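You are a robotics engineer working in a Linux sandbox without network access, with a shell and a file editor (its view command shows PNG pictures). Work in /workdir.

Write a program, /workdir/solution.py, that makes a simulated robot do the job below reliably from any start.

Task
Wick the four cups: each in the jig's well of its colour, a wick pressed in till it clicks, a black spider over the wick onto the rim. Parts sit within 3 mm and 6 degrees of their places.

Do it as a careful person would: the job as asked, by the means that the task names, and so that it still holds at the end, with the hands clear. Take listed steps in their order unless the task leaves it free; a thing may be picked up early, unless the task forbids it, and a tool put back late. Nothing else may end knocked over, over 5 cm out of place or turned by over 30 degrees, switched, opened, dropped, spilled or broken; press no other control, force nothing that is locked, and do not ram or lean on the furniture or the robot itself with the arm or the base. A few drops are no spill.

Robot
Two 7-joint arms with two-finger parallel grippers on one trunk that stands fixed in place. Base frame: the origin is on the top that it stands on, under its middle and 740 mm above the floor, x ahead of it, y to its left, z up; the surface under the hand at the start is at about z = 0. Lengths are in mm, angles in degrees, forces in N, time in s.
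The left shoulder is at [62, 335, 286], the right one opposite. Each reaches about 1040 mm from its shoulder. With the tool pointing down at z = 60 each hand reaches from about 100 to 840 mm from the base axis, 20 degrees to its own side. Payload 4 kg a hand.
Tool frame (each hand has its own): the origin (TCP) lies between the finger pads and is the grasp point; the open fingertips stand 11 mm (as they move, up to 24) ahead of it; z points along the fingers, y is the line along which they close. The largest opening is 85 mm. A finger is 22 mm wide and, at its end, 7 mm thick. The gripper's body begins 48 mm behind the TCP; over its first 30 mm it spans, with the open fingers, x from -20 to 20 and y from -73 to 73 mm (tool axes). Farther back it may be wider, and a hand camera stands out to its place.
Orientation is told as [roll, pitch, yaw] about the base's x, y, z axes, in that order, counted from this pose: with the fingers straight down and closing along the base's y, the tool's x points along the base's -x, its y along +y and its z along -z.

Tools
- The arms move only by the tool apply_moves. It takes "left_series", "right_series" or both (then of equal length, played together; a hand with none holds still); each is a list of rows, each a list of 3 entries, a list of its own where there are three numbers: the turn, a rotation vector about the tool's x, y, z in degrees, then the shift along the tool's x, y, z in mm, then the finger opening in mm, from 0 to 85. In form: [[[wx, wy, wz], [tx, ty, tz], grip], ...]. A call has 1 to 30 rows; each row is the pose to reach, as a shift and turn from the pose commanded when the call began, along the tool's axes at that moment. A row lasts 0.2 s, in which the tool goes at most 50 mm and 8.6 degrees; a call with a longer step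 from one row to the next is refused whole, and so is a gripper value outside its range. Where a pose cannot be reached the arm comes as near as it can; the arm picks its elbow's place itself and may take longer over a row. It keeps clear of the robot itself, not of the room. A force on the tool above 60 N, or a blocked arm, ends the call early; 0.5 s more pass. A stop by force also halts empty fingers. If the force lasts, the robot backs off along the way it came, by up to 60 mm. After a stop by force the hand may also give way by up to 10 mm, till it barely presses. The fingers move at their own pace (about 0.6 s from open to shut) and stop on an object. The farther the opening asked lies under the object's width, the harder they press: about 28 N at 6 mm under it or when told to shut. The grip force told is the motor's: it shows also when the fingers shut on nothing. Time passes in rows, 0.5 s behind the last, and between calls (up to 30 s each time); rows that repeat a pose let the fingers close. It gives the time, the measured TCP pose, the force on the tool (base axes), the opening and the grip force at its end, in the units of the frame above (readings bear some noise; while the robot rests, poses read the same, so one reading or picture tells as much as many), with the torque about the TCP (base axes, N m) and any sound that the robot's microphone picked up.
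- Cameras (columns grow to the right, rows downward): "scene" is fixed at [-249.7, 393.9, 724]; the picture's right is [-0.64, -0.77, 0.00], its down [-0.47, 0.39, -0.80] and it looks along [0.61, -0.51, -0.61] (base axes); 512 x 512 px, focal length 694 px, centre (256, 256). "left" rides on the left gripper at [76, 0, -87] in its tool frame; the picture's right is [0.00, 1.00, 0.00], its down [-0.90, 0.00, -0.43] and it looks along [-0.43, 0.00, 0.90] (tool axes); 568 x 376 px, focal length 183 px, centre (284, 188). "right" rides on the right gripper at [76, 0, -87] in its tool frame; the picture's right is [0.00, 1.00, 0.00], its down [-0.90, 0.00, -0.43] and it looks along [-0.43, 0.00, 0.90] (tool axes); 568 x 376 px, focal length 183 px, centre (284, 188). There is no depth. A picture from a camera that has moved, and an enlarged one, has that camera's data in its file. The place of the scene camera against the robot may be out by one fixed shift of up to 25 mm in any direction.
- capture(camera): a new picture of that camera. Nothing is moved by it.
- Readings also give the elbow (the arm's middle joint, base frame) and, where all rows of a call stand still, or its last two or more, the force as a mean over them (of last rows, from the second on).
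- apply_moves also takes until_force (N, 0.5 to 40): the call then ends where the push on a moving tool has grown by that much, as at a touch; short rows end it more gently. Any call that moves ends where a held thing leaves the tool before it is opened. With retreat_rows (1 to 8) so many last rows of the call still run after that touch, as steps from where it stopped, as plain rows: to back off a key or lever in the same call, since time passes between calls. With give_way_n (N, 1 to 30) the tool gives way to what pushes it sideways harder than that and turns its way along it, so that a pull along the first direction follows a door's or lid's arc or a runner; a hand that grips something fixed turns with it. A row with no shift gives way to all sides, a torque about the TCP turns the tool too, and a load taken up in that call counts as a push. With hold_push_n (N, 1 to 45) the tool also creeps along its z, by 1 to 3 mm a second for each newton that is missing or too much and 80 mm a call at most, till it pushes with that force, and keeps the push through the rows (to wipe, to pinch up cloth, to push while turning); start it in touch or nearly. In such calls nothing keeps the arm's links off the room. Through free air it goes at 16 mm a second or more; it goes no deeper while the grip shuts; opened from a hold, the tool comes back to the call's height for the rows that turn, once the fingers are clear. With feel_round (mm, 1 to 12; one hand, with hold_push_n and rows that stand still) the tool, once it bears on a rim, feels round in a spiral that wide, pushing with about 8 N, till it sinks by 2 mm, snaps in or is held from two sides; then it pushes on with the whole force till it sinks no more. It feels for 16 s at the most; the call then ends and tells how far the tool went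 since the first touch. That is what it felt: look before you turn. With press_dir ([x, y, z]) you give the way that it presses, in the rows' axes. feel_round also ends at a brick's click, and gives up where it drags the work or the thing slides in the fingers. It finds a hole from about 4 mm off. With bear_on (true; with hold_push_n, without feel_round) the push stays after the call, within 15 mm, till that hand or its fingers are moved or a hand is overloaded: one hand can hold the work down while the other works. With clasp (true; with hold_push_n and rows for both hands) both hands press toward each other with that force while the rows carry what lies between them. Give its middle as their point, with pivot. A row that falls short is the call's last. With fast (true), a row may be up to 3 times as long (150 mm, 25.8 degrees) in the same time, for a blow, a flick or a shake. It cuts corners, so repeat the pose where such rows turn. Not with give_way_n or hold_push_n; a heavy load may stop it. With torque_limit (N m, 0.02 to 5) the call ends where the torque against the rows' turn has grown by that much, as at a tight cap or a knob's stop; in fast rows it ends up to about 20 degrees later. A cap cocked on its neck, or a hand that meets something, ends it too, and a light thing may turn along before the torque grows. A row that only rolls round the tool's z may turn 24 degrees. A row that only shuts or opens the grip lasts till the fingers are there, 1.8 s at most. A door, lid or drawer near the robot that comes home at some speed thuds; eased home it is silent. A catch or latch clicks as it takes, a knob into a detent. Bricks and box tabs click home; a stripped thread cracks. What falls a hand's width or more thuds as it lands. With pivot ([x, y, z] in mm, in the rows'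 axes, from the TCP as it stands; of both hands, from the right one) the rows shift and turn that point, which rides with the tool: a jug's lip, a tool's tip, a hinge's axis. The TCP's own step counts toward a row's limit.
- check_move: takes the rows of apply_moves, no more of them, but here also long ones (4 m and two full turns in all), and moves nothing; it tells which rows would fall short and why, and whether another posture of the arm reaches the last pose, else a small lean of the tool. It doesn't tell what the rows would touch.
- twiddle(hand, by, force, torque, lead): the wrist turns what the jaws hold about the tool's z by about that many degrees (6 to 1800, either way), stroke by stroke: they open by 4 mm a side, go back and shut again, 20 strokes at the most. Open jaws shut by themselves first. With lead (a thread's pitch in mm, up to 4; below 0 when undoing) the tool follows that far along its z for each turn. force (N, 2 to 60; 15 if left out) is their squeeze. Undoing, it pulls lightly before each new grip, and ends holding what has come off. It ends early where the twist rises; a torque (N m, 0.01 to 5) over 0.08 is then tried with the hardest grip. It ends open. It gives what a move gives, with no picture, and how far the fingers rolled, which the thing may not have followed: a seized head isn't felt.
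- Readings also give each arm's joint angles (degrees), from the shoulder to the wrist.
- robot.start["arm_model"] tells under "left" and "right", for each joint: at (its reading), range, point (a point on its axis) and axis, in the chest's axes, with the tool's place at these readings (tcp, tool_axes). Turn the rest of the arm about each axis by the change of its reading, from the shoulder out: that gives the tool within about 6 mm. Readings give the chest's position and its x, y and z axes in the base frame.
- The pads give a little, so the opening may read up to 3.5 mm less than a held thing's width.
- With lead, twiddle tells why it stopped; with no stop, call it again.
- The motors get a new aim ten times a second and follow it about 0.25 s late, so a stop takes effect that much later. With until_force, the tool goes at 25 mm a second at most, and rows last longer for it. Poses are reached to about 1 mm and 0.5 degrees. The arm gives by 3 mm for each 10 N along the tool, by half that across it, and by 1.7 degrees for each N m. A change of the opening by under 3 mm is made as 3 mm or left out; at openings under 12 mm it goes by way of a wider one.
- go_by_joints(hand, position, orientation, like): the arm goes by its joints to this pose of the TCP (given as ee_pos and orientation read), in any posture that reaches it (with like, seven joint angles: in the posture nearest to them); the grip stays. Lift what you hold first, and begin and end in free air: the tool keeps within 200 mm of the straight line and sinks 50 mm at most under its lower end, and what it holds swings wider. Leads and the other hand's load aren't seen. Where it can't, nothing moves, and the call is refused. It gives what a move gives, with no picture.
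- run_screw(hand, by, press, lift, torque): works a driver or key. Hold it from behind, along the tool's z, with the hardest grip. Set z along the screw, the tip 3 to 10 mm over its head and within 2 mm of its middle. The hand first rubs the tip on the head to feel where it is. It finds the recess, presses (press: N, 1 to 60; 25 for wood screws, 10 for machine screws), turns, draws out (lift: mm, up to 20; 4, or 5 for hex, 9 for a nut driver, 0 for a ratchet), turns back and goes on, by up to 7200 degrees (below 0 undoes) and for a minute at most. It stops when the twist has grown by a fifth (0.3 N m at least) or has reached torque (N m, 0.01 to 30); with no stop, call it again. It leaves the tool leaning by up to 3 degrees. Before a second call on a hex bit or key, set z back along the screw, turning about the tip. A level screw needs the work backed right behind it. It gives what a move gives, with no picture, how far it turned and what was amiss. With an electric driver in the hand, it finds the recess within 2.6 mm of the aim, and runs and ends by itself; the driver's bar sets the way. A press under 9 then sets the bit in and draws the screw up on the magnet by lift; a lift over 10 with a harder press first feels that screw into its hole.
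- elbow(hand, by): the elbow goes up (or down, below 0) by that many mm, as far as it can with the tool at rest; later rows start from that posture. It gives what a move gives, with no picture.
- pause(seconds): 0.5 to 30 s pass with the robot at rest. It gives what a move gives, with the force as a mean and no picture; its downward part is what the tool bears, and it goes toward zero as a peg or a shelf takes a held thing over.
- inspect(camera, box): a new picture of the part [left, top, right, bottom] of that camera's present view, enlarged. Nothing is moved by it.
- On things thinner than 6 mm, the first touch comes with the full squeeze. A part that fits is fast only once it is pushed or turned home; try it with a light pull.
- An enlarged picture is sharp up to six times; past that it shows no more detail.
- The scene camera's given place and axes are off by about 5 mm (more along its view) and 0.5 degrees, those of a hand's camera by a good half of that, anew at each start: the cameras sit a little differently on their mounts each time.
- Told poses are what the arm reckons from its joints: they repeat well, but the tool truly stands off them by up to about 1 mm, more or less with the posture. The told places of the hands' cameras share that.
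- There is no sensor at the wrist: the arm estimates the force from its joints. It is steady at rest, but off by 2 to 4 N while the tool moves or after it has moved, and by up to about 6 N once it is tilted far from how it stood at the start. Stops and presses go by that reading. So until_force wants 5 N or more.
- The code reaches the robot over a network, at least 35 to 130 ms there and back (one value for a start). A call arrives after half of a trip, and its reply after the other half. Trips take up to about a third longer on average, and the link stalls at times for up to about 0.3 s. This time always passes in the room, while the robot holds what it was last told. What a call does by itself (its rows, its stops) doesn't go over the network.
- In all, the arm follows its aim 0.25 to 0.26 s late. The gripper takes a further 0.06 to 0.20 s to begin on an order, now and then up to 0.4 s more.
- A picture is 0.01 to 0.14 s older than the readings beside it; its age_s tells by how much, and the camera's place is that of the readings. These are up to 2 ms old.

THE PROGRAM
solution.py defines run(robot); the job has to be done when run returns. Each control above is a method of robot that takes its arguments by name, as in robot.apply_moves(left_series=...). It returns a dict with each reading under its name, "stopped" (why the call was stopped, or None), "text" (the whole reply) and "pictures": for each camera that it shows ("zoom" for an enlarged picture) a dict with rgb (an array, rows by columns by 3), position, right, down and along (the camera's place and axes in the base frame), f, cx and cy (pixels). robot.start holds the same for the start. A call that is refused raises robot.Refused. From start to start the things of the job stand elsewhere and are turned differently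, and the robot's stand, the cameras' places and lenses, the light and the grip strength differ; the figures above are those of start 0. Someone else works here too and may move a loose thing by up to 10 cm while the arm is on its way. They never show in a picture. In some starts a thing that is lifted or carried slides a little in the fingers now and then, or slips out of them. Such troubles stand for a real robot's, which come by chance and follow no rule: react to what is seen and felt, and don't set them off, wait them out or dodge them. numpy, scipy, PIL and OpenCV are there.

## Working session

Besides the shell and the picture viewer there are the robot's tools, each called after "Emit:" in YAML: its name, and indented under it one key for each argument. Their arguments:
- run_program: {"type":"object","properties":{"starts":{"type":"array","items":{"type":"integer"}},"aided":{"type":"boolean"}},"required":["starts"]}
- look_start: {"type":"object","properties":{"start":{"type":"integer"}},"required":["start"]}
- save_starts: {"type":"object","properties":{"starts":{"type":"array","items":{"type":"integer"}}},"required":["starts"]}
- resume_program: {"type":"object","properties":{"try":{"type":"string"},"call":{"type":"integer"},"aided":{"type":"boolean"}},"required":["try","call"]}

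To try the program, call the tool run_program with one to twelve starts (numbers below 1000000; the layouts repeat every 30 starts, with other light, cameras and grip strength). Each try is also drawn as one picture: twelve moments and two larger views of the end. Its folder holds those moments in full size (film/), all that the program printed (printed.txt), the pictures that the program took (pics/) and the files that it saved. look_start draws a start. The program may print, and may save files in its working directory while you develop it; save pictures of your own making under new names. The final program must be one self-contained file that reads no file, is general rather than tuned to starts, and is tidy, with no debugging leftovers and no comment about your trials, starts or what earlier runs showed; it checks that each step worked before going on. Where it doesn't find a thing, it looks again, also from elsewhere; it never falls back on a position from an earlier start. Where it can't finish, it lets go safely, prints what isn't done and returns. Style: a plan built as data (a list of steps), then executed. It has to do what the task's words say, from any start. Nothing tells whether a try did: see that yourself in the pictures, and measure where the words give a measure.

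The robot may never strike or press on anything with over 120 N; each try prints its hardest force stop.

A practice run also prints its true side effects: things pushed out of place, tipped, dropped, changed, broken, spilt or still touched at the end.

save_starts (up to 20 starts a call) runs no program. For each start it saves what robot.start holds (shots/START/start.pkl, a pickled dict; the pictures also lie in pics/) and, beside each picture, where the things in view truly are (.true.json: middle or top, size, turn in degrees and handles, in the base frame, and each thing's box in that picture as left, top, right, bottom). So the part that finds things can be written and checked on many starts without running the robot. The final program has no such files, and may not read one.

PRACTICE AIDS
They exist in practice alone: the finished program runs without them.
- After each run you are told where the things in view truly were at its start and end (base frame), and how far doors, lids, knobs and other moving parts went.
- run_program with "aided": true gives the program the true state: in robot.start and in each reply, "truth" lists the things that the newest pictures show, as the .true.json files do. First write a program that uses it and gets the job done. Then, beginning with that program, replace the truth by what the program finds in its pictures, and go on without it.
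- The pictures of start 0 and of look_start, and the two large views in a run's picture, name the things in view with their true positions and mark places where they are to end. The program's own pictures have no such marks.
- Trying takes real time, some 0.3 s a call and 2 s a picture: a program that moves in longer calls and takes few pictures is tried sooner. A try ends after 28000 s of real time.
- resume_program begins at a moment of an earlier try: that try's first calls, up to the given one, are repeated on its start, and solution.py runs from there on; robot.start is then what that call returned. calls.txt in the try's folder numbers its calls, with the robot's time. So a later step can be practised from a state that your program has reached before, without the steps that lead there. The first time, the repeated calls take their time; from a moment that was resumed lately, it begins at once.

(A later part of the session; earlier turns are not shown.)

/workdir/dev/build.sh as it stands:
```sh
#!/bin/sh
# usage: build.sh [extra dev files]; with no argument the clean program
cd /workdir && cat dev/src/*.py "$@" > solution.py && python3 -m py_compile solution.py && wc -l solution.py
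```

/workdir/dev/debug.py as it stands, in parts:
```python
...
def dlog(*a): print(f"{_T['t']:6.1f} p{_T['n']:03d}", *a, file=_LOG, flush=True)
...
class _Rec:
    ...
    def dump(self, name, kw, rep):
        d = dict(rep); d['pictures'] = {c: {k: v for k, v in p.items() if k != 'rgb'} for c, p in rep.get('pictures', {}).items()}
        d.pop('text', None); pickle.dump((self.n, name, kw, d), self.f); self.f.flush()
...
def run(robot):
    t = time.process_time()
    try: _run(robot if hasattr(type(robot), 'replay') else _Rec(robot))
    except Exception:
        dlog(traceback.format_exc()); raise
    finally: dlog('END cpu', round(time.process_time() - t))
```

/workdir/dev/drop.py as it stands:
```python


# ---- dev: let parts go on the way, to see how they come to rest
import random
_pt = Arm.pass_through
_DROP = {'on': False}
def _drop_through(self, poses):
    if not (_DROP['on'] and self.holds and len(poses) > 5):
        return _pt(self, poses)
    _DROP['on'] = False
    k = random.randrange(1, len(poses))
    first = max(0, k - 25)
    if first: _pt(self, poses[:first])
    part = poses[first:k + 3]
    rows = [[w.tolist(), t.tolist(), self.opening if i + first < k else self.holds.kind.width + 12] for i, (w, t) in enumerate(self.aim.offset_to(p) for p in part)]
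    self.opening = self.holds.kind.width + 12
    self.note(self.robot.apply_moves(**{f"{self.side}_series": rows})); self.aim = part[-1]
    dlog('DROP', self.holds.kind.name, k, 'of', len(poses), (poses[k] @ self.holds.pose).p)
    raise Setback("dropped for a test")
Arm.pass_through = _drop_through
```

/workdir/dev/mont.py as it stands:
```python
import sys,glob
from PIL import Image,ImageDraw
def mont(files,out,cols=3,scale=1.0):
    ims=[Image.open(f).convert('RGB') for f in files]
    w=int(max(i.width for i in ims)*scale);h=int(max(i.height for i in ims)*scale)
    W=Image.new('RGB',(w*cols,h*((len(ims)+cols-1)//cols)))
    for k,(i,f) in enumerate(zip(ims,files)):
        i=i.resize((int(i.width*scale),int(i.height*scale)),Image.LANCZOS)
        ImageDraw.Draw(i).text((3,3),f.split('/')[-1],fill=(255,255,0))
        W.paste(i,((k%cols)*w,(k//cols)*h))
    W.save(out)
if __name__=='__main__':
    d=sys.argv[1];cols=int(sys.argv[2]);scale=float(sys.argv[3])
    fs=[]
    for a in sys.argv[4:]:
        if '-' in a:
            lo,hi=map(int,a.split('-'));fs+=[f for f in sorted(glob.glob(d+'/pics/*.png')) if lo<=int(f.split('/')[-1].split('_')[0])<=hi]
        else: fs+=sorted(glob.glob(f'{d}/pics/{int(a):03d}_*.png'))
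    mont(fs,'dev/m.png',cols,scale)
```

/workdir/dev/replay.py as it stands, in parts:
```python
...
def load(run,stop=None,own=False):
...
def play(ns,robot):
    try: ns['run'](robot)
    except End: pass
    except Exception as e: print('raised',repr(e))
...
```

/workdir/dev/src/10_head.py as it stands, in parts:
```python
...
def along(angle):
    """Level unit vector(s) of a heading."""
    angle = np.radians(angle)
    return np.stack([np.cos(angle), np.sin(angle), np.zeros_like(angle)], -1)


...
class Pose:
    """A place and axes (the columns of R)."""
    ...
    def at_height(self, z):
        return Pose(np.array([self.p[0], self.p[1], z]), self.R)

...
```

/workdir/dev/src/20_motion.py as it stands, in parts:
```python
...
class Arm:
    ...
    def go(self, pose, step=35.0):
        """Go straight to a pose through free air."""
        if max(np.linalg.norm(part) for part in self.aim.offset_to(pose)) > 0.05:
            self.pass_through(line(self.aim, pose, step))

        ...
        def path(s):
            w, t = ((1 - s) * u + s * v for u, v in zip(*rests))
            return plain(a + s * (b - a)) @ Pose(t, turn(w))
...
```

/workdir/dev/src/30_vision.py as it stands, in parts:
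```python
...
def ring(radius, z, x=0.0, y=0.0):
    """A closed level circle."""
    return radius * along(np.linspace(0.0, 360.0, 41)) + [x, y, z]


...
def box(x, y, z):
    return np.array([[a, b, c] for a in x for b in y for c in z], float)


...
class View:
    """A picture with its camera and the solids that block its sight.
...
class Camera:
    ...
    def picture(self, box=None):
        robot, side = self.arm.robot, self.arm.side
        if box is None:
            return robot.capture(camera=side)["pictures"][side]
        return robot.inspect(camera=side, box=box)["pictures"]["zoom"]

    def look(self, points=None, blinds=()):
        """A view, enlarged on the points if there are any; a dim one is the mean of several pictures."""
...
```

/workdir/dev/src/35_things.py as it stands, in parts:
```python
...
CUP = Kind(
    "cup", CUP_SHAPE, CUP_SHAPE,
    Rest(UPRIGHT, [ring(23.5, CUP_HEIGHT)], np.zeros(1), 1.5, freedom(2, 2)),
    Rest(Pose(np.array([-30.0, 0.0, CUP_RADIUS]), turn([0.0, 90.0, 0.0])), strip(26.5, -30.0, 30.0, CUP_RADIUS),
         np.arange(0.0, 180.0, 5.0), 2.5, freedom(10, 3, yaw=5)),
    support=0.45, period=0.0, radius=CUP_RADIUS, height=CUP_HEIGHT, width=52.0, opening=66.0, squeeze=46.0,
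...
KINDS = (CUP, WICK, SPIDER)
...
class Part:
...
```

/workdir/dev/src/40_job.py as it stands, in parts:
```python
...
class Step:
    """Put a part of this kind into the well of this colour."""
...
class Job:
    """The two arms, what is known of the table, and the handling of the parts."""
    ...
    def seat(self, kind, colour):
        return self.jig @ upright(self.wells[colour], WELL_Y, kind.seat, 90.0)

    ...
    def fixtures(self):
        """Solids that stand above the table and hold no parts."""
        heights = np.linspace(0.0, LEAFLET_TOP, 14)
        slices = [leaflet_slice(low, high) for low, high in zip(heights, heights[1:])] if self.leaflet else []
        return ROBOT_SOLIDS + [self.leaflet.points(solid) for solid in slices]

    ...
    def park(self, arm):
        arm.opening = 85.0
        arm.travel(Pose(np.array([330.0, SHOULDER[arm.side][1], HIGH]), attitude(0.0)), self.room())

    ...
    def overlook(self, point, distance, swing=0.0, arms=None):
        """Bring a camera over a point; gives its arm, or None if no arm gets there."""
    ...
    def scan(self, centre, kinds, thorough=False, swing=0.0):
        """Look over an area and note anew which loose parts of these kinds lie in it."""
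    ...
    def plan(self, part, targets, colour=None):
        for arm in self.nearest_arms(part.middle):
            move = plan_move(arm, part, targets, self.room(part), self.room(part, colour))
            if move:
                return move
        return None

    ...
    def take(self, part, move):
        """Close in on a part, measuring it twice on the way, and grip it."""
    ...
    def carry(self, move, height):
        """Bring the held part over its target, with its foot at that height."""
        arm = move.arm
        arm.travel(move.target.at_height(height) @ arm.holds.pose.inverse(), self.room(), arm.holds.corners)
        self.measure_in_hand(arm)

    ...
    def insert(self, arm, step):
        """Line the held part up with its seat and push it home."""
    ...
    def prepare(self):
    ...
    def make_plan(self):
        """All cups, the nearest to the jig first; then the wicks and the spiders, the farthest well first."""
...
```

```bash
cd /workdir; python3 - <<'E'
import sys,glob;sys.path.insert(0,'dev')
from mont import mont
fs=[sorted(glob.glob(f'runs/013_start{s}/pics/*.png'),key=lambda f:int(f.split('/')[-1].split('_')[0]))[-1] for s in (0,2,8,11,20,23)]
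mont(fs,'dev/m.png',3,1.0)
E
```

```text
(no output)
```

View /workdir/dev/m.png

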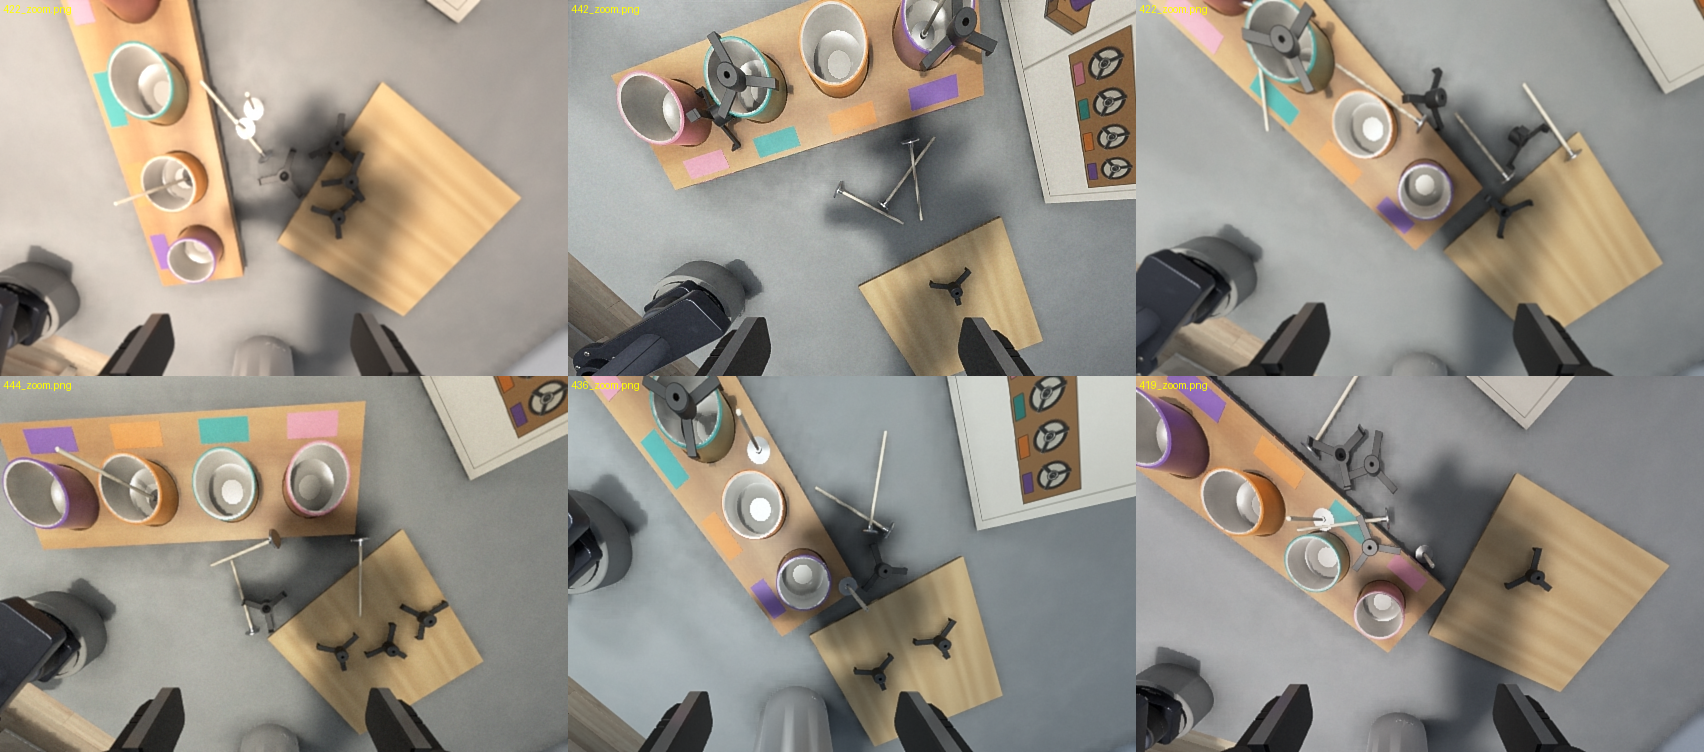

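```bash
cd /workdir; cat > dev/t_drop.py <<'E'
def _run(robot):
    job = Job(robot); job.prepare(); plan = job.make_plan()
    random.seed(int(job.jig.p[0] * 1000))
    for step in plan[:4]:
        try:
            part = next(p for p in job.loose if p.colour == step.colour)
            move = job.plan(part, [job.seat(step.kind, step.colour)], step.colour)
            job.take(part, move); _DROP['on'] = True
            job.carry(move, step.kind.hover)
        except (Setback, ValueError, AttributeError) as e:
            arm = job.busy; arm.holds = None; arm.go(arm.aim.at_height(220.0))
        job.scan(job.jig.p + [0, 100, 0], [CUP])
    job.overlook(job.jig.p + [0, 100, 0], 330.0); job.busy.camera.look(box((100, 500), (job.jig.p[1] - 150, job.jig.p[1] + 350), (0,)))
    job.park(job.busy)
E
dev/build.sh dev/debug.py dev/drop.py dev/t_drop.py
```

```text
1545 solution.py
```

Emit:
run_program:
  starts: [1,5,9,12,22,27]

```text
start 1: the program ran to its end; ended at 205 s after 189 calls; force stops 0; side effects: none; picture: runs/014_start1/film.png
truly, at the start (base frame, mm): wicking jig middle [275.0, -47.0, 16.0], turned -90.0 degrees; candle cup middle [294.0, 184.0, 38.0], turned -85.0 degrees; wick spider middle [294.0, -336.0, 20.0], turned -90.0 degrees; candle cup middle [374.0, 279.0, 38.0], turned -85.0 degrees; wick spider middle [294.0, -418.0, 20.0], turned -90.0 degrees; candle cup middle [286.0, 272.0, 38.0], turned -85.0 degrees; wick spider middle [398.0, -327.0, 20.0], turned 77.0 degrees; candle cup middle [382.0, 192.0, 38.0], turned -85.0 degrees; wick spider middle [386.0, -418.0, 20.0], turned -90.0 degrees; stiff wick middle [268.0, -267.0, 54.0], turned -90.0 degrees; stiff wick middle [316.0, -267.0, 54.0], turned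 -90.0 degrees; stiff wick middle [364.0, -267.0, 54.0], turned -90.0 degrees; stiff wick middle [412.0, -267.0, 54.0], turned -90.0 degrees; wicking leaflet middle [587.0, -53.0, 133.0], turned -96.0 degrees; wick board middle [340.0, -352.0, 4.0], turned -90.0 degrees; cup board middle [334.0, 232.0, 4.0], turned -85.0 degrees
truly, at the end (base frame, mm): wicking jig middle [275.0, -47.0, 16.0], turned -90.0 degrees; candle cup middle [281.0, 95.0, 62.0], turned -100.0 degrees; wick spider middle [294.0, -336.0, 20.0], turned -90.0 degrees; candle cup middle [325.0, 48.0, 62.0], turned -98.0 degrees; wick spider middle [294.0, -418.0, 20.0], turned -90.0 degrees; candle cup middle [310.0, -21.0, 62.0], turned -123.0 degrees; wick spider middle [398.0, -327.0, 20.0], turned 77.0 degrees; candle cup middle [387.0, 159.0, 38.0], turned -96.0 degrees; wick spider middle [386.0, -418.0, 20.0], turned -90.0 degrees; stiff wick middle [268.0, -267.0, 54.0], turned -90.0 degrees; stiff wick middle [316.0, -267.0, 54.0], turned -90.0 degrees; stiff wick middle [364.0, -267.0, 54.0], turned -90.0 degrees; stiff wick middle [412.0, -267.0, 54.0], turned -90.0 degrees; wick board middle [340.0, -352.0, 4.0], turned -90.0 degrees; cup board middle [334.0, 232.0, 4.0], turned -85.0 degrees

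start 5: the program ran to its end; ended at 193 s after 174 calls; force stops 0; side effects: none; picture: runs/014_start5/film.png
truly, at the start (base frame, mm): wicking jig middle [237.0, -36.0, 16.0], turned 33.0 degrees; candle cup middle [306.0, 195.0, 38.0], turned -87.0 degrees; wick spider middle [299.0, -338.0, 20.0], turned -85.0 degrees; candle cup middle [390.0, 287.0, 38.0], turned -87.0 degrees; wick spider middle [306.0, -420.0, 20.0], turned -85.0 degrees; candle cup middle [302.0, 283.0, 38.0], turned -87.0 degrees; wick spider middle [391.0, -331.0, 20.0], turned -85.0 degrees; candle cup middle [394.0, 199.0, 38.0], turned -87.0 degrees; wick spider middle [397.0, -413.0, 20.0], turned -85.0 degrees; stiff wick middle [268.0, -272.0, 54.0], turned -85.0 degrees; stiff wick middle [316.0, -268.0, 54.0], turned -85.0 degrees; stiff wick middle [363.0, -264.0, 54.0], turned -85.0 degrees; stiff wick middle [411.0, -260.0, 54.0], turned -85.0 degrees; wicking leaflet middle [578.0, -20.0, 133.0], turned -91.0 degrees; wick board middle [346.0, -351.0, 4.0], turned -85.0 degrees; cup board middle [348.0, 241.0, 4.0], turned -87.0 degrees
truly, at the end (base frame, mm): wicking jig middle [238.0, -37.0, 16.0], turned 33.0 degrees; candle cup middle [301.0, 96.0, 26.0], turned -58.0 degrees; wick spider middle [299.0, -338.0, 20.0], turned -85.0 degrees; candle cup middle [358.0, 119.0, 30.0], turned -137.0 degrees; wick spider middle [306.0, -420.0, 20.0], turned -85.0 degrees; candle cup middle [245.0, 175.0, 35.0], turned -93.0 degrees; wick spider middle [391.0, -331.0, 20.0], turned -85.0 degrees; candle cup middle [402.0, 89.0, 30.0], turned -55.0 degrees; wick spider middle [397.0, -413.0, 20.0], turned -85.0 degrees; stiff wick middle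 [268.0, -272.0, 54.0], turned -85.0 degrees; stiff wick middle [316.0, -268.0, 54.0], turned -85.0 degrees; stiff wick middle [363.0, -264.0, 54.0], turned -85.0 degrees; stiff wick middle [411.0, -260.0, 54.0], turned -85.0 degrees; wick board middle [346.0, -351.0, 4.0], turned -85.0 degrees; cup board middle [348.0, 241.0, 4.0], turned -87.0 degrees

start 9: the program ran to its end; ended at 191 s after 180 calls; force stops 0; side effects: none; picture: runs/014_start9/film.png
truly, at the start (base frame, mm): wicking jig middle [290.0, -43.0, 16.0], turned -161.0 degrees; candle cup middle [300.0, 151.0, 38.0], turned -93.0 degrees; wick spider middle [305.0, -381.0, 20.0], turned -89.0 degrees; candle cup middle [392.0, 235.0, 38.0], turned -93.0 degrees; wick spider middle [294.0, -468.0, 20.0], turned -90.0 degrees; candle cup middle [304.0, 239.0, 38.0], turned -93.0 degrees; wick spider middle [392.0, -380.0, 20.0], turned 115.0 degrees; candle cup middle [388.0, 147.0, 38.0], turned -93.0 degrees; wick spider middle [365.0, -471.0, 20.0], turned 85.0 degrees; stiff wick middle [268.0, -317.0, 54.0], turned -90.0 degrees; stiff wick middle [316.0, -317.0, 54.0], turned -90.0 degrees; stiff wick middle [364.0, -317.0, 54.0], turned -90.0 degrees; stiff wick middle [412.0, -317.0, 54.0], turned -90.0 degrees; wicking leaflet middle [591.0, -43.0, 133.0], turned -95.0 degrees; wick board middle [340.0, -402.0, 4.0], turned -90.0 degrees; cup board middle [346.0, 193.0, 4.0], turned -93.0 degrees
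truly, at the end (base frame, mm): wicking jig middle [290.0, -43.0, 16.0], turned -161.0 degrees; candle cup middle [408.0, -20.0, 52.0], turned -100.0 degrees; wick spider middle [305.0, -381.0, 20.0], turned -89.0 degrees; candle cup middle [398.0, 178.0, 38.0], turned -104.0 degrees; wick spider middle [294.0, -468.0, 20.0], turned -90.0 degrees; candle cup middle [325.0, 144.0, 38.0], turned -115.0 degrees; wick spider middle [392.0, -380.0, 20.0], turned 115.0 degrees; candle cup middle [352.0, 70.0, 30.0], turned -103.0 degrees; wick spider middle [365.0, -471.0, 20.0], turned 85.0 degrees; stiff wick middle [268.0, -317.0, 54.0], turned -90.0 degrees; stiff wick middle [316.0, -317.0, 54.0], turned -90.0 degrees; stiff wick middle [364.0, -317.0, 54.0], turned -90.0 degrees; stiff wick middle [412.0, -317.0, 54.0], turned -90.0 degrees; wick board middle [340.0, -402.0, 4.0], turned -90.0 degrees; cup board middle [346.0, 193.0, 4.0], turned -93.0 degrees

start 12: the program ran to its end; ended at 201 s after 194 calls; force stops 0; side effects: none; picture: runs/014_start12/film.png
truly, at the start (base frame, mm): wicking jig middle [225.0, -47.0, 16.0], turned -90.0 degrees; candle cup middle [227.0, 207.0, 38.0], turned -88.0 degrees; wick spider middle [246.0, -331.0, 20.0], turned -91.0 degrees; candle cup middle [312.0, 298.0, 38.0], turned -88.0 degrees; wick spider middle [244.0, -413.0, 20.0], turned -91.0 degrees; candle cup middle [224.0, 295.0, 38.0], turned -88.0 degrees; wick spider middle [343.0, -336.0, 20.0], turned -10.0 degrees; candle cup middle [315.0, 210.0, 38.0], turned -88.0 degrees; wick spider middle [336.0, -415.0, 20.0], turned -91.0 degrees; stiff wick middle [221.0, -261.0, 54.0], turned -91.0 degrees; stiff wick middle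 [269.0, -262.0, 54.0], turned -91.0 degrees; stiff wick middle [317.0, -264.0, 54.0], turned -91.0 degrees; stiff wick middle [365.0, -265.0, 54.0], turned -91.0 degrees; wicking leaflet middle [552.0, -7.0, 133.0], turned -90.0 degrees; wick board middle [291.0, -348.0, 4.0], turned -91.0 degrees
truly, at the end (base frame, mm): wicking jig middle [225.0, -47.0, 16.0], turned -90.0 degrees; candle cup middle [231.0, 96.0, 62.0], turned -106.0 degrees; wick spider middle [246.0, -331.0, 20.0], turned -91.0 degrees; candle cup middle [320.0, 265.0, 38.0], turned -97.0 degrees; wick spider middle [244.0, -413.0, 20.0], turned -91.0 degrees; candle cup middle [263.0, 247.0, 38.0], turned -100.0 degrees; wick spider middle [343.0, -336.0, 20.0], turned -10.0 degrees; candle cup middle [317.0, -10.0, 30.0], turned -112.0 degrees; wick spider middle [336.0, -415.0, 20.0], turned -91.0 degrees; stiff wick middle [221.0, -261.0, 54.0], turned -91.0 degrees; stiff wick middle [269.0, -262.0, 54.0], turned -91.0 degrees; stiff wick middle [317.0, -264.0, 54.0], turned -91.0 degrees; stiff wick middle [365.0, -265.0, 54.0], turned -91.0 degrees; wick board middle [291.0, -348.0, 4.0], turned -91.0 degrees; cup board middle [270.0, 253.0, 4.0], turned -88.0 degrees

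start 22: the program ran to its end; ended at 207 s after 189 calls; force stops 0; side effects: none; picture: runs/014_start22/film.png
truly, at the start (base frame, mm): wicking jig middle [293.0, 43.0, 16.0], turned -162.0 degrees; candle cup middle [306.0, 347.0, 38.0], turned -82.0 degrees; wick spider middle [294.0, -186.0, 20.0], turned -90.0 degrees; candle cup middle [381.0, 447.0, 38.0], turned -82.0 degrees; wick spider middle [294.0, -268.0, 20.0], turned -90.0 degrees; candle cup middle [294.0, 435.0, 38.0], turned -82.0 degrees; wick spider middle [386.0, -186.0, 20.0], turned -90.0 degrees; candle cup middle [393.0, 359.0, 38.0], turned -82.0 degrees; wick spider middle [386.0, -268.0, 20.0], turned -90.0 degrees; stiff wick middle [268.0, -117.0, 54.0], turned -90.0 degrees; stiff wick middle [316.0, -117.0, 54.0], turned -90.0 degrees; stiff wick middle [364.0, -117.0, 54.0], turned -90.0 degrees; stiff wick middle [412.0, -117.0, 54.0], turned -90.0 degrees; wicking leaflet middle [609.0, 112.0, 133.0], turned -91.0 degrees; cup board middle [344.0, 397.0, 4.0], turned -82.0 degrees; wick board middle [340.0, -202.0, 4.0], turned -90.0 degrees
truly, at the end (base frame, mm): wicking jig middle [293.0, 43.0, 16.0], turned -162.0 degrees; candle cup middle [332.0, 202.0, 30.0], turned -126.0 degrees; wick spider middle [294.0, -186.0, 20.0], turned -90.0 degrees; candle cup middle [411.0, 215.0, 30.0], turned -111.0 degrees; wick spider middle [294.0, -268.0, 20.0], turned -90.0 degrees; candle cup middle [263.0, 178.0, 26.0], turned -157.0 degrees; wick spider middle [386.0, -186.0, 20.0], turned -90.0 degrees; candle cup middle [357.0, 156.0, 30.0], turned -114.0 degrees; wick spider middle [386.0, -268.0, 20.0], turned -90.0 degrees; stiff wick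 middle [268.0, -117.0, 54.0], turned -90.0 degrees; stiff wick middle [316.0, -117.0, 54.0], turned -90.0 degrees; stiff wick middle [364.0, -117.0, 54.0], turned -90.0 degrees; stiff wick middle [412.0, -117.0, 54.0], turned -90.0 degrees; cup board middle [344.0, 397.0, 4.0], turned -82.0 degrees; wick board middle [340.0, -202.0, 4.0], turned -90.0 degrees; wicking leaflet middle [609.0, 112.0, 133.0], turned -91.0 degrees

start 27: the program ran to its end; ended at 208 s after 205 calls; force stops 0; side effects: none; picture: runs/014_start27/film.png
truly, at the start (base frame, mm): wicking jig middle [275.0, -47.0, 16.0], turned -90.0 degrees; candle cup middle [278.0, 200.0, 38.0], turned -83.0 degrees; wick spider middle [305.0, -333.0, 20.0], turned -94.0 degrees; candle cup middle [355.0, 298.0, 38.0], turned -83.0 degrees; wick spider middle [292.0, -406.0, 20.0], turned 172.0 degrees; candle cup middle [268.0, 287.0, 38.0], turned -83.0 degrees; wick spider middle [397.0, -338.0, 20.0], turned -94.0 degrees; candle cup middle [365.0, 210.0, 38.0], turned -83.0 degrees; wick spider middle [392.0, -420.0, 20.0], turned -94.0 degrees; stiff wick middle [283.0, -262.0, 54.0], turned -94.0 degrees; stiff wick middle [331.0, -265.0, 54.0], turned -94.0 degrees; stiff wick middle [379.0, -268.0, 54.0], turned -94.0 degrees; stiff wick middle [427.0, -271.0, 54.0], turned -94.0 degrees; wicking leaflet middle [593.0, -29.0, 133.0], turned -88.0 degrees; wick board middle [350.0, -351.0, 4.0], turned -94.0 degrees; cup board middle [317.0, 249.0, 4.0], turned -83.0 degrees
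truly, at the end (base frame, mm): wicking jig middle [275.0, -47.0, 16.0], turned -90.0 degrees; candle cup middle [288.0, 164.0, 38.0], turned -95.0 degrees; wick spider middle [305.0, -333.0, 20.0], turned -94.0 degrees; candle cup middle [338.0, 126.0, 53.0], turned -83.0 degrees; wick spider middle [292.0, -406.0, 20.0], turned 172.0 degrees; candle cup middle [363.0, -44.0, 26.0], turned 70.0 degrees; wick spider middle [397.0, -338.0, 20.0], turned -94.0 degrees; candle cup middle [398.0, 137.0, 30.0], turned -28.0 degrees; wick spider middle [392.0, -420.0, 20.0], turned -94.0 degrees; stiff wick middle [283.0, -262.0, 54.0], turned -94.0 degrees; stiff wick middle [331.0, -265.0, 54.0], turned -94.0 degrees; stiff wick middle [379.0, -268.0, 54.0], turned -94.0 degrees; stiff wick middle [427.0, -271.0, 54.0], turned -94.0 degrees; wick board middle [350.0, -351.0, 4.0], turned -94.0 degrees; cup board middle [317.0, 249.0, 4.0], turned -83.0 degrees
```

```bash
cd /workdir; python3 - <<'E'
import sys,glob;sys.path.insert(0,'dev')
from mont import mont
fs=[sorted(glob.glob(f'runs/014_start{s}/pics/*.png'),key=lambda f:int(f.split('/')[-1].split('_')[0]))[-1] for s in (1,5,9,12,22,27)]
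mont(fs,'dev/m.png',3,0.8)
E
grep -h DROP runs/014*/dev.log | cut -c13-
```

```text
DROP cup 5 of 8 [291.   99.9  44. ]
DROP cup 2 of 28 [388.2 156.9  30. ]
DROP cup 22 of 29 [320.6  -2.8  52.8]
DROP cup 17 of 22 [321.4  41.6 104.4]
DROP cup 7 of 10 [237.7  98.9  44. ]
DROP cup 16 of 30 [323.1   4.1  31.2]
DROP cup 5 of 33 [262.4 247.5  39.5]
DROP cup 2 of 25 [321.3 264.8  30. ]
DROP cup 5 of 23 [353.1 295.4  37.1]
DROP cup 13 of 29 [355.3 155.   44. ]
DROP cup 28 of 34 [306.9  83.4  60.6]
DROP cup 16 of 29 [412.4 212.3  61. ]
DROP cup 3 of 10 [285.2 150.5  44. ]
DROP cup 6 of 30 [379.8 131.   30. ]
DROP cup 16 of 31 [332.  105.1  79.1]
DROP cup 13 of 24 [351.1 120.4  71.9]
DROP cup 7 of 26 [292.  101.5  44. ]
DROP cup 3 of 12 [381.6 143.4  31.2]
DROP cup 13 of 23 [317.2 113.1  44. ]
DROP cup 13 of 29 [351.3 106.5  44. ]
DROP cup 11 of 13 [397.8   0.4  44. ]
DROP cup 6 of 22 [347.4  59.2  44. ]
DROP cup 8 of 24 [323.6 135.4  73. ]
DROP cup 4 of 21 [397.9 173.   30. ]
```

View /workdir/dev/m.png

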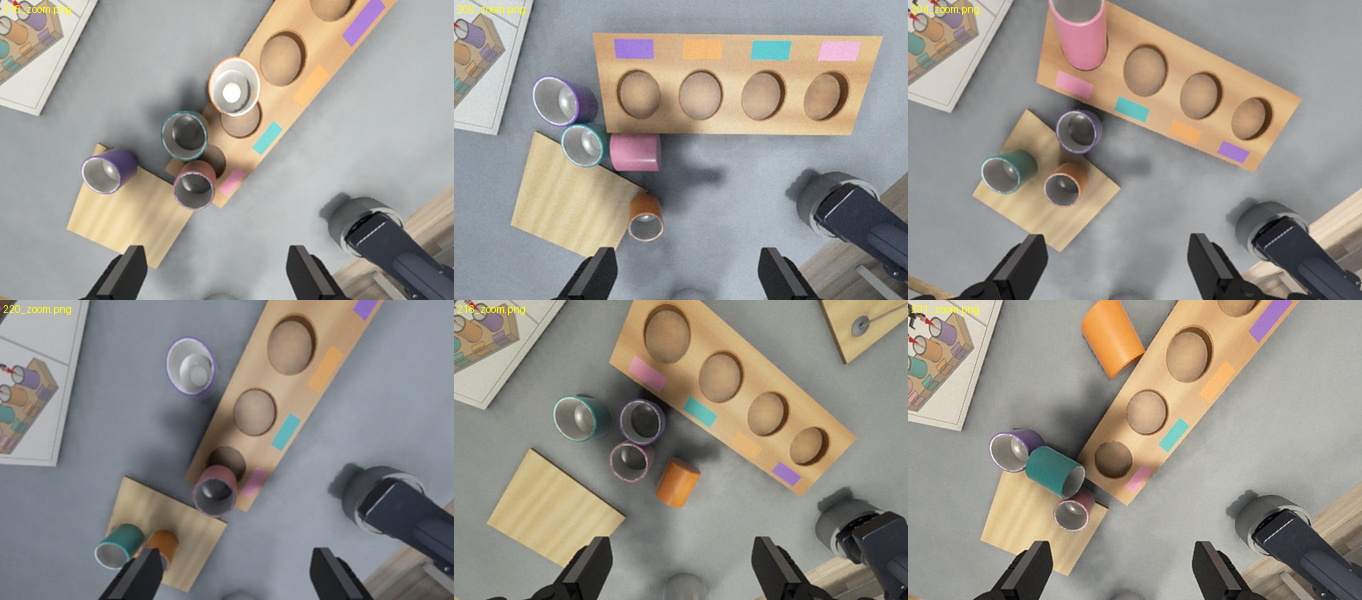

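```bash
cd /workdir; cat > dev/snap.py <<'E'
"""snap.py test.py run:call ... : builds a solution that restores the job's state after one of those calls and runs test(job, robot)."""
import sys,base64,subprocess,zlib;sys.path.insert(0,'/workdir/dev')
from replay import *
def state(run,call):
    cache=f'/workdir/runs/{run}/state{call}.pkl'
    if not os.path.exists(cache):
        ns,r=load(run,stop=call,own=True);play(ns,r);j=ns['JOB']
        P=lambda p:None if p is None else (p.p.tolist(),p.R.tolist())
        T=lambda p:None if p is None else (p.kind.name,P(p.pose),p.colour,p.support)
        rep=[x[3] for x in r.log[:call+1] if 'left_ee_pos' in x[3]][-1]
        st=dict(key=[float(rep['time'])]+list(rep['left_ee_pos'])+list(rep['right_ee_pos']),name=f'{run}:{call}',jig=P(j.jig),leaflet=P(j.leaflet),boards=[b.tolist() for b in j.boards],wells=j.wells,loose=[T(p) for p in j.loose],
            seated=[(s.kind.name,s.colour,T(p)) for s,p in j.seated.items()],missed=None if j.missed_at is None else list(map(float,j.missed_at)),busy=j.busy.side,
            arms={s:(P(a.camera.mount),a.opening,T(a.holds),P(a.aim)) for s,a in j.arms.items()})
        pickle.dump(st,open(cache,'wb'))
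    return pickle.load(open(cache,'rb'))
if __name__=='__main__':
    S=[state(a.split(':')[0],int(a.split(':')[1])) for a in sys.argv[2:]]
    open('/workdir/dev/restore.py','w').write(f'''
import base64, zlib
_ST = pickle.loads(zlib.decompress(base64.b64decode({base64.b64encode(zlib.compress(pickle.dumps(S)))!r})))
def restore(robot):
    j = Job(robot); K = {{k.name: k for k in KINDS}}; r = robot.start
    s = min(_ST, key=lambda s: np.abs(np.array(s['key']) - np.r_[r['time'], r['left_ee_pos'], r['right_ee_pos']]).sum()); dlog('restored', s['name'])
    P = lambda p: None if p is None else Pose(np.array(p[0]), np.array(p[1]))
    T = lambda t: None if t is None else Part(K[t[0]], P(t[1]), t[2], t[3])
    j.jig, j.leaflet, j.boards, j.wells = P(s['jig']), P(s['leaflet']), [np.array(b) for b in s['boards']], s['wells']
    j.loose = [T(t) for t in s['loose']]; j.seated = {{Step(K[k], c): T(t) for k, c, t in s['seated']}}
    j.missed_at = None if s['missed'] is None else np.array(s['missed']); j.busy = j.arms[s['busy']]
    for side, (m, o, h, a) in s['arms'].items():
        arm = j.arms[side]; arm.camera.mount, arm.opening, arm.holds, arm.aim = P(m), o, T(h), P(a)
    return j
def _run(robot): test(restore(robot), robot)
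''')
    subprocess.run(['/workdir/dev/build.sh','dev/debug.py','dev/restore.py',sys.argv[1]])
E
cat > dev/t_views.py <<'E'
def test(job, robot):
    out = []
    init = View.__init__
    def i2(self, picture, mount, blinds=()):
        init(self, picture, mount, blinds); self.raw = (dict(picture, rgb=np.asarray(picture['rgb'], np.float16)), (mount.p, mount.R), list(blinds))
    View.__init__ = i2
    side = 1 if not job.seated else -1
    for off in ((40, 130 * side), (20, 20 * side)):
        centre = job.jig.p + [off[0], off[1], 20.0]
        views = []
        for d in (0.0, 120.0, 240.0):
            arm = job.overlook(centre + 90.0 * along(d), 290.0)
            if arm: views.append(arm.camera.look(ring(160.0, 30.0, *centre[:2]), job.fixtures()).raw)
        out.append((centre, views))
    pickle.dump((out, robot.r.capture(camera='scene').get('truth')), open('views.pkl', 'wb'))
E
A="013_start0:381 013_start2:399 013_start8:382 013_start11:403 013_start20:393 013_start23:376 014_start1:189 014_start5:174 014_start9:180 014_start12:194 014_start22:189 014_start27:205"
echo $A | tr ' ' '\n' | xargs -P2 -n1 sh -c 'OMP_NUM_THREADS=1 python3 -c "
import sys;sys.path.insert(0,\"dev\");from snap import *
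state(\"$0\".split(\":\")[0],int(\"$0\".split(\":\")[1]))"'; python3 dev/snap.py dev/t_views.py $A
```

```text
With the cup for the purple well: the left hand: stopped in row 9 (left hand): the held thing left the tool; the commanded pose is now the measured one.
1541 solution.py
```

Emit:
resume_program:
  try: "013_start0"
  call: 381
  aided: true

```text
start 0: the program ran to its end; ended at 450 s after 21 calls; force stops 0; side effects: none; picture: runs/015_start0/film.png
truly, at the start (base frame, mm): wicking jig middle [280.0, -82.0, 16.0], turned -141.0 degrees; candle cup middle [306.0, 191.0, 38.0], turned -77.0 degrees; wick spider middle [294.0, -336.0, 20.0], turned -90.0 degrees; candle cup middle [372.0, 296.0, 38.0], turned -77.0 degrees; wick spider middle [294.0, -418.0, 20.0], turned -90.0 degrees; candle cup middle [286.0, 277.0, 38.0], turned -77.0 degrees; wick spider middle [386.0, -336.0, 20.0], turned -90.0 degrees; candle cup middle [392.0, 211.0, 38.0], turned -77.0 degrees; wick spider middle [394.0, -413.0, 20.0], turned -132.0 degrees; stiff wick middle [268.0, -267.0, 54.0], turned -90.0 degrees; stiff wick middle [316.0, -267.0, 54.0], turned -90.0 degrees; stiff wick middle [364.0, -267.0, 54.0], turned -90.0 degrees; stiff wick middle [412.0, -267.0, 54.0], turned -90.0 degrees; wicking leaflet middle [586.0, -54.0, 133.0], turned -84.0 degrees; wick board middle [340.0, -352.0, 4.0], turned -90.0 degrees; cup board middle [339.0, 244.0, 4.0], turned -77.0 degrees
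truly, at the end (base frame, mm): wicking jig middle [280.0, -82.0, 16.0], turned -141.0 degrees; candle cup middle [375.0, -14.0, 44.0], turned 116.0 degrees; wick spider middle [375.0, -234.0, 15.0], turned -66.0 degrees; candle cup middle [316.0, -64.0, 44.0], turned -174.0 degrees; wick spider middle [319.0, -205.0, 12.0], turned 103.0 degrees; candle cup middle [254.0, -113.0, 44.0], turned -158.0 degrees; wick spider middle [314.0, -284.0, 20.0], turned -104.0 degrees; candle cup middle [194.0, -163.0, 44.0], turned -142.0 degrees; wick spider middle [353.0, -268.0, 23.0], turned -79.0 degrees; stiff wick middle [352.0, -143.0, 46.0], turned -84.0 degrees; stiff wick middle [332.0, -145.0, 46.0], turned -70.0 degrees; stiff wick middle [243.0, -103.0, 64.0], turned -93.0 degrees; stiff wick middle [331.0, -136.0, 22.0], turned -23.0 degrees; wick board middle [340.0, -352.0, 4.0], turned -90.0 degrees; cup board middle [339.0, 244.0, 4.0], turned -77.0 degrees; wicking leaflet middle [586.0, -54.0, 133.0], turned -84.0 degrees
```

```bash
cd /workdir; ls runs | tail -4; ls runs/015_start0; cat runs/015_start0/dev.log; tail -25 solution.py | cut -c1-140
```

```text
014_start27
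014_start5
014_start9
015_start0
calls.txt
dev.log
film
film.png
pics
printed.txt
replies.pkl
solution.py
views.pkl
 430.9 p002 restored 013_start0:381
 449.7 p020 END cpu 0
    s = min(_ST, key=lambda s: np.abs(np.array(s['key']) - np.r_[r['time'], r['left_ee_pos'], r['right_ee_pos']]).sum()); dlog('restored', s
    P = lambda p: None if p is None else Pose(np.array(p[0]), np.array(p[1]))
    T = lambda t: None if t is None else Part(K[t[0]], P(t[1]), t[2], t[3])
    j.jig, j.leaflet, j.boards, j.wells = P(s['jig']), P(s['leaflet']), [np.array(b) for b in s['boards']], s['wells']
    j.loose = [T(t) for t in s['loose']]; j.seated = {Step(K[k], c): T(t) for k, c, t in s['seated']}
    j.missed_at = None if s['missed'] is None else np.array(s['missed']); j.busy = j.arms[s['busy']]
    for side, (m, o, h, a) in s['arms'].items():
        arm = j.arms[side]; arm.camera.mount, arm.opening, arm.holds, arm.aim = P(m), o, T(h), P(a)
    return j
def _run(robot): test(restore(robot), robot)
def test(job, robot):
    out = []
    init = View.__init__
    def i2(self, picture, mount, blinds=()):
        init(self, picture, mount, blinds); self.raw = (dict(picture, rgb=np.asarray(picture['rgb'], np.float16)), (mount.p, mount.R), list(
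    View.__init__ = i2
    side = 1 if not job.seated else -1
    for off in ((40, 130 * side), (20, 20 * side)):
        centre = job.jig.p + [off[0], off[1], 20.0]
        views = []
        for d in (0.0, 120.0, 240.0):
            arm = job.overlook(centre + 90.0 * along(d), 290.0)
            if arm: views.append(arm.camera.look(ring(160.0, 30.0, *centre[:2]), job.fixtures()).raw)
        out.append((centre, views))
    pickle.dump((out, robot.r.capture(camera='scene').get('truth')), open('views.pkl', 'wb'))
```

Emit:
resume_program:
  try: "013_start2"
  call: 399
  aided: true

```text
start 2: the program ran to its end; ended at 478 s after 24 calls; force stops 0; side effects: none; picture: runs/016_start2/film.png
truly, at the start (base frame, mm): wicking jig middle [256.0, 130.0, 16.0], turned -14.0 degrees; candle cup middle [240.0, 363.0, 38.0], turned -100.0 degrees; wick spider middle [265.0, -190.0, 20.0], turned 21.0 degrees; candle cup middle [342.0, 434.0, 38.0], turned -100.0 degrees; wick spider middle [244.0, -268.0, 20.0], turned -90.0 degrees; candle cup middle [255.0, 449.0, 38.0], turned -100.0 degrees; wick spider middle [336.0, -186.0, 20.0], turned -90.0 degrees; candle cup middle [327.0, 348.0, 38.0], turned -100.0 degrees; wick spider middle [336.0, -268.0, 20.0], turned -90.0 degrees; stiff wick middle [218.0, -117.0, 54.0], turned -90.0 degrees; stiff wick middle [266.0, -117.0, 54.0], turned -90.0 degrees; stiff wick middle [314.0, -117.0, 54.0], turned -90.0 degrees; stiff wick middle [362.0, -117.0, 54.0], turned -90.0 degrees; wicking leaflet middle [543.0, 105.0, 133.0], turned -92.0 degrees; cup board middle [291.0, 398.0, 4.0], turned -100.0 degrees; wick board middle [290.0, -202.0, 4.0], turned -90.0 degrees
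truly, at the end (base frame, mm): wicking jig middle [256.0, 130.0, 16.0], turned -14.0 degrees; candle cup middle [145.0, 166.0, 44.0], turned 171.0 degrees; wick spider middle [214.0, 144.0, 79.0], turned 116.0 degrees; candle cup middle [220.0, 147.0, 44.0], turned -159.0 degrees; wick spider middle [309.0, -147.0, 20.0], turned -65.0 degrees; candle cup middle [296.0, 128.0, 44.0], turned -174.0 degrees; wick spider middle [182.0, 148.0, 47.0], turned -97.0 degrees; candle cup middle [371.0, 109.0, 44.0], turned -144.0 degrees; wick spider middle [380.0, 96.0, 79.0], turned -18.0 degrees; stiff wick middle [313.0, 8.0, 6.0], turned -69.0 degrees; stiff wick middle [258.0, -5.0, 6.0], turned -155.0 degrees; stiff wick middle [316.0, -6.0, 7.0], turned 167.0 degrees; stiff wick middle [371.0, 109.0, 66.0], turned -60.0 degrees; wick board middle [290.0, -202.0, 4.0], turned -90.0 degrees; wicking leaflet middle [543.0, 105.0, 133.0], turned -92.0 degrees; cup board middle [291.0, 398.0, 4.0], turned -100.0 degrees
```

Emit:
resume_program:
  try: "013_start8"
  call: 382
  aided: true

```text
start 8: the program ran to its end; ended at 463 s after 23 calls; force stops 0; side effects: none; picture: runs/017_start8/film.png
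truly, at the start (base frame, mm): wicking jig middle [275.0, 3.0, 16.0], turned -90.0 degrees; candle cup middle [292.0, 256.0, 38.0], turned -85.0 degrees; wick spider middle [294.0, -286.0, 20.0], turned -90.0 degrees; candle cup middle [373.0, 351.0, 38.0], turned -85.0 degrees; wick spider middle [313.0, -366.0, 20.0], turned -96.0 degrees; candle cup middle [286.0, 344.0, 38.0], turned -85.0 degrees; wick spider middle [386.0, -286.0, 20.0], turned -90.0 degrees; candle cup middle [380.0, 263.0, 38.0], turned -85.0 degrees; wick spider middle [386.0, -368.0, 20.0], turned -90.0 degrees; stiff wick middle [268.0, -217.0, 54.0], turned -90.0 degrees; stiff wick middle [316.0, -217.0, 54.0], turned -90.0 degrees; stiff wick middle [364.0, -217.0, 54.0], turned -90.0 degrees; stiff wick middle [412.0, -217.0, 54.0], turned -90.0 degrees; wicking leaflet middle [602.0, -7.0, 133.0], turned -85.0 degrees; wick board middle [340.0, -302.0, 4.0], turned -90.0 degrees; cup board middle [333.0, 304.0, 4.0], turned -85.0 degrees
truly, at the end (base frame, mm): wicking jig middle [275.0, 3.0, 16.0], turned -90.0 degrees; candle cup middle [283.0, 120.0, 44.0], turned -119.0 degrees; wick spider middle [351.0, -59.0, 19.0], turned -79.0 degrees; candle cup middle [283.0, 42.0, 44.0], turned -145.0 degrees; wick spider middle [389.0, -149.0, 19.0], turned -173.0 degrees; candle cup middle [283.0, -37.0, 44.0], turned -145.0 degrees; wick spider middle [292.0, 34.0, 81.0], turned -85.0 degrees; candle cup middle [283.0, -114.0, 44.0], turned -130.0 degrees; wick spider middle [324.0, -204.0, 20.0], turned -50.0 degrees; stiff wick middle [246.0, 59.0, 37.0], turned -60.0 degrees; stiff wick middle [311.0, -27.0, 38.0], turned 39.0 degrees; stiff wick middle [356.0, -131.0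, 6.0], turned 163.0 degrees; stiff wick middle [421.0, -161.0, 10.0], turned 12.0 degrees; wick board middle [340.0, -302.0, 4.0], turned -90.0 degrees; cup board middle [333.0, 303.0, 4.0], turned -86.0 degrees; wicking leaflet middle [602.0, -7.0, 133.0], turned -85.0 degrees
```

Emit:
resume_program:
  try: "013_start11"
  call: 403
  aided: true

```text
start 11: the program ran to its end; ended at 455 s after 21 calls; force stops 0; side effects: none; picture: runs/018_start11/film.png
truly, at the start (base frame, mm): wicking jig middle [247.0, -7.0, 16.0], turned 141.0 degrees; candle cup middle [250.0, 246.0, 38.0], turned -87.0 degrees; wick spider middle [240.0, -278.0, 20.0], turned -91.0 degrees; candle cup middle [332.0, 339.0, 38.0], turned -87.0 degrees; wick spider middle [239.0, -360.0, 20.0], turned -91.0 degrees; candle cup middle [245.0, 334.0, 38.0], turned -87.0 degrees; wick spider middle [346.0, -283.0, 20.0], turned 49.0 degrees; candle cup middle [338.0, 251.0, 38.0], turned -87.0 degrees; wick spider middle [331.0, -361.0, 20.0], turned -91.0 degrees; stiff wick middle [214.0, -209.0, 54.0], turned -91.0 degrees; stiff wick middle [262.0, -210.0, 54.0], turned -91.0 degrees; stiff wick middle [310.0, -210.0, 54.0], turned -91.0 degrees; stiff wick middle [358.0, -211.0, 54.0], turned -91.0 degrees; wicking leaflet middle [560.0, 16.0, 133.0], turned -90.0 degrees; wick board middle [285.0, -295.0, 4.0], turned -91.0 degrees; cup board middle [291.0, 292.0, 4.0], turned -87.0 degrees
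truly, at the end (base frame, mm): wicking jig middle [247.0, -7.0, 16.0], turned 141.0 degrees; candle cup middle [333.0, -87.0, 44.0], turned -110.0 degrees; wick spider middle [254.0, -257.0, 20.0], turned -84.0 degrees; candle cup middle [273.0, -38.0, 44.0], turned -135.0 degrees; wick spider middle [303.0, -289.0, 20.0], turned -44.0 degrees; candle cup middle [212.0, 11.0, 44.0], turned -155.0 degrees; wick spider middle [222.0, -151.0, 12.0], turned 90.0 degrees; candle cup middle [151.0, 61.0, 44.0], turned -138.0 degrees; wick spider middle [358.0, -289.0, 20.0], turned -97.0 degrees; stiff wick middle [201.0, -124.0, 6.0], turned -24.0 degrees; stiff wick middle [208.0, 26.0, 64.0], turned -180.0 degrees; stiff wick middle [238.0, -85.0, 22.0], turned -90.0 degrees; stiff wick middle [320.0, -200.0, 10.0], turned -34.0 degrees; wick board middle [285.0, -295.0, 4.0], turned -91.0 degrees; cup board middle [291.0, 292.0, 4.0], turned -87.0 degrees; wicking leaflet middle [560.0, 16.0, 133.0], turned -90.0 degrees
```

Emit:
resume_program:
  try: "013_start20"
  call: 393
  aided: true

```text
start 20: the program ran to its end; ended at 494 s after 21 calls; force stops 0; side effects: none; picture: runs/019_start20/film.png
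truly, at the start (base frame, mm): wicking jig middle [175.0, -47.0, 16.0], turned -90.0 degrees; candle cup middle [184.0, 193.0, 38.0], turned -95.0 degrees; wick spider middle [191.0, -334.0, 20.0], turned -95.0 degrees; candle cup middle [280.0, 272.0, 38.0], turned -95.0 degrees; wick spider middle [184.0, -415.0, 20.0], turned -95.0 degrees; candle cup middle [193.0, 280.0, 38.0], turned -95.0 degrees; wick spider middle [283.0, -341.0, 20.0], turned -95.0 degrees; candle cup middle [272.0, 184.0, 38.0], turned -95.0 degrees; wick spider middle [276.0, -423.0, 20.0], turned -95.0 degrees; stiff wick middle [171.0, -263.0, 54.0], turned -95.0 degrees; stiff wick middle [219.0, -267.0, 54.0], turned -95.0 degrees; stiff wick middle [267.0, -271.0, 54.0], turned -95.0 degrees; stiff wick middle [315.0, -275.0, 54.0], turned -95.0 degrees; wicking leaflet middle [491.0, -41.0, 133.0], turned -98.0 degrees; cup board middle [232.0, 232.0, 4.0], turned -95.0 degrees; wick board middle [236.0, -354.0, 4.0], turned -95.0 degrees
truly, at the end (base frame, mm): wicking jig middle [175.0, -47.0, 16.0], turned -90.0 degrees; candle cup middle [183.0, 70.0, 44.0], turned -111.0 degrees; wick spider middle [199.0, -326.0, 20.0], turned -68.0 degrees; candle cup middle [183.0, -8.0, 44.0], turned -155.0 degrees; wick spider middle [261.0, -207.0, 12.0], turned -9.0 degrees; candle cup middle [183.0, -87.0, 44.0], turned -154.0 degrees; wick spider middle [180.0, -4.0, 79.0], turned 26.0 degrees; candle cup middle [183.0, -165.0, 44.0], turned -140.0 degrees; wick spider middle [285.0, -328.0, 20.0], turned -59.0 degrees; stiff wick middle [217.0, -201.0, 78.0], turned -83.0 degrees; stiff wick middle [212.0, -50.0, 78.0], turned -50.0 degrees; stiff wick middle [264.0, -141.0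, 6.0], turned 3.0 degrees; stiff wick middle [295.0, -135.0, 7.0], turned -54.0 degrees; wick board middle [236.0, -354.0, 4.0], turned -95.0 degrees; cup board middle [232.0, 232.0, 4.0], turned -95.0 degrees; wicking leaflet middle [491.0, -41.0, 133.0], turned -98.0 degrees
```

Emit:
resume_program:
  try: "013_start23"
  call: 376
  aided: true

```text
start 23: the program ran to its end; ended at 484 s after 21 calls; force stops 0; side effects: none; picture: runs/020_start23/film.png
truly, at the start (base frame, mm): wicking jig middle [298.0, -108.0, 16.0], turned 75.0 degrees; candle cup middle [299.0, 143.0, 38.0], turned -80.0 degrees; wick spider middle [294.0, -386.0, 20.0], turned -90.0 degrees; candle cup middle [370.0, 245.0, 38.0], turned -80.0 degrees; wick spider middle [294.0, -468.0, 20.0], turned -90.0 degrees; candle cup middle [284.0, 229.0, 38.0], turned -80.0 degrees; wick spider middle [371.0, -382.0, 20.0], turned -42.0 degrees; candle cup middle [386.0, 158.0, 38.0], turned -80.0 degrees; wick spider middle [386.0, -468.0, 20.0], turned -90.0 degrees; stiff wick middle [268.0, -317.0, 54.0], turned -90.0 degrees; stiff wick middle [316.0, -317.0, 54.0], turned -90.0 degrees; stiff wick middle [364.0, -317.0, 54.0], turned -90.0 degrees; stiff wick middle [412.0, -317.0, 54.0], turned -90.0 degrees; wicking leaflet middle [594.0, -83.0, 133.0], turned -97.0 degrees; wick board middle [340.0, -402.0, 4.0], turned -90.0 degrees; cup board middle [335.0, 194.0, 4.0], turned -80.0 degrees
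truly, at the end (base frame, mm): wicking jig middle [298.0, -108.0, 16.0], turned 75.0 degrees; candle cup middle [260.0, -220.0, 44.0], turned -110.0 degrees; wick spider middle [387.0, -156.0, 12.0], turned -78.0 degrees; candle cup middle [280.0, -144.0, 44.0], turned -125.0 degrees; wick spider middle [319.0, -181.0, 44.0], turned -44.0 degrees; candle cup middle [300.0, -68.0, 44.0], turned -111.0 degrees; wick spider middle [382.0, -128.0, 12.0], turned 65.0 degrees; candle cup middle [321.0, 8.0, 44.0], turned -96.0 degrees; wick spider middle [366.0, -363.0, 20.0], turned -68.0 degrees; stiff wick middle [317.0, -132.0, 78.0], turned -55.0 degrees; stiff wick middle [411.0, -107.0, 6.0], turned -113.0 degrees; stiff wick middle [321.0, -151.0, 35.0], turned -137.0 degrees; stiff wick middle [328.0, -243.0, 46.0], turned -73.0 degrees; wick board middle [340.0, -402.0, 4.0], turned -90.0 degrees; cup board middle [335.0, 194.0, 4.0], turned -80.0 degrees; wicking leaflet middle [594.0, -83.0, 133.0], turned -97.0 degrees
```

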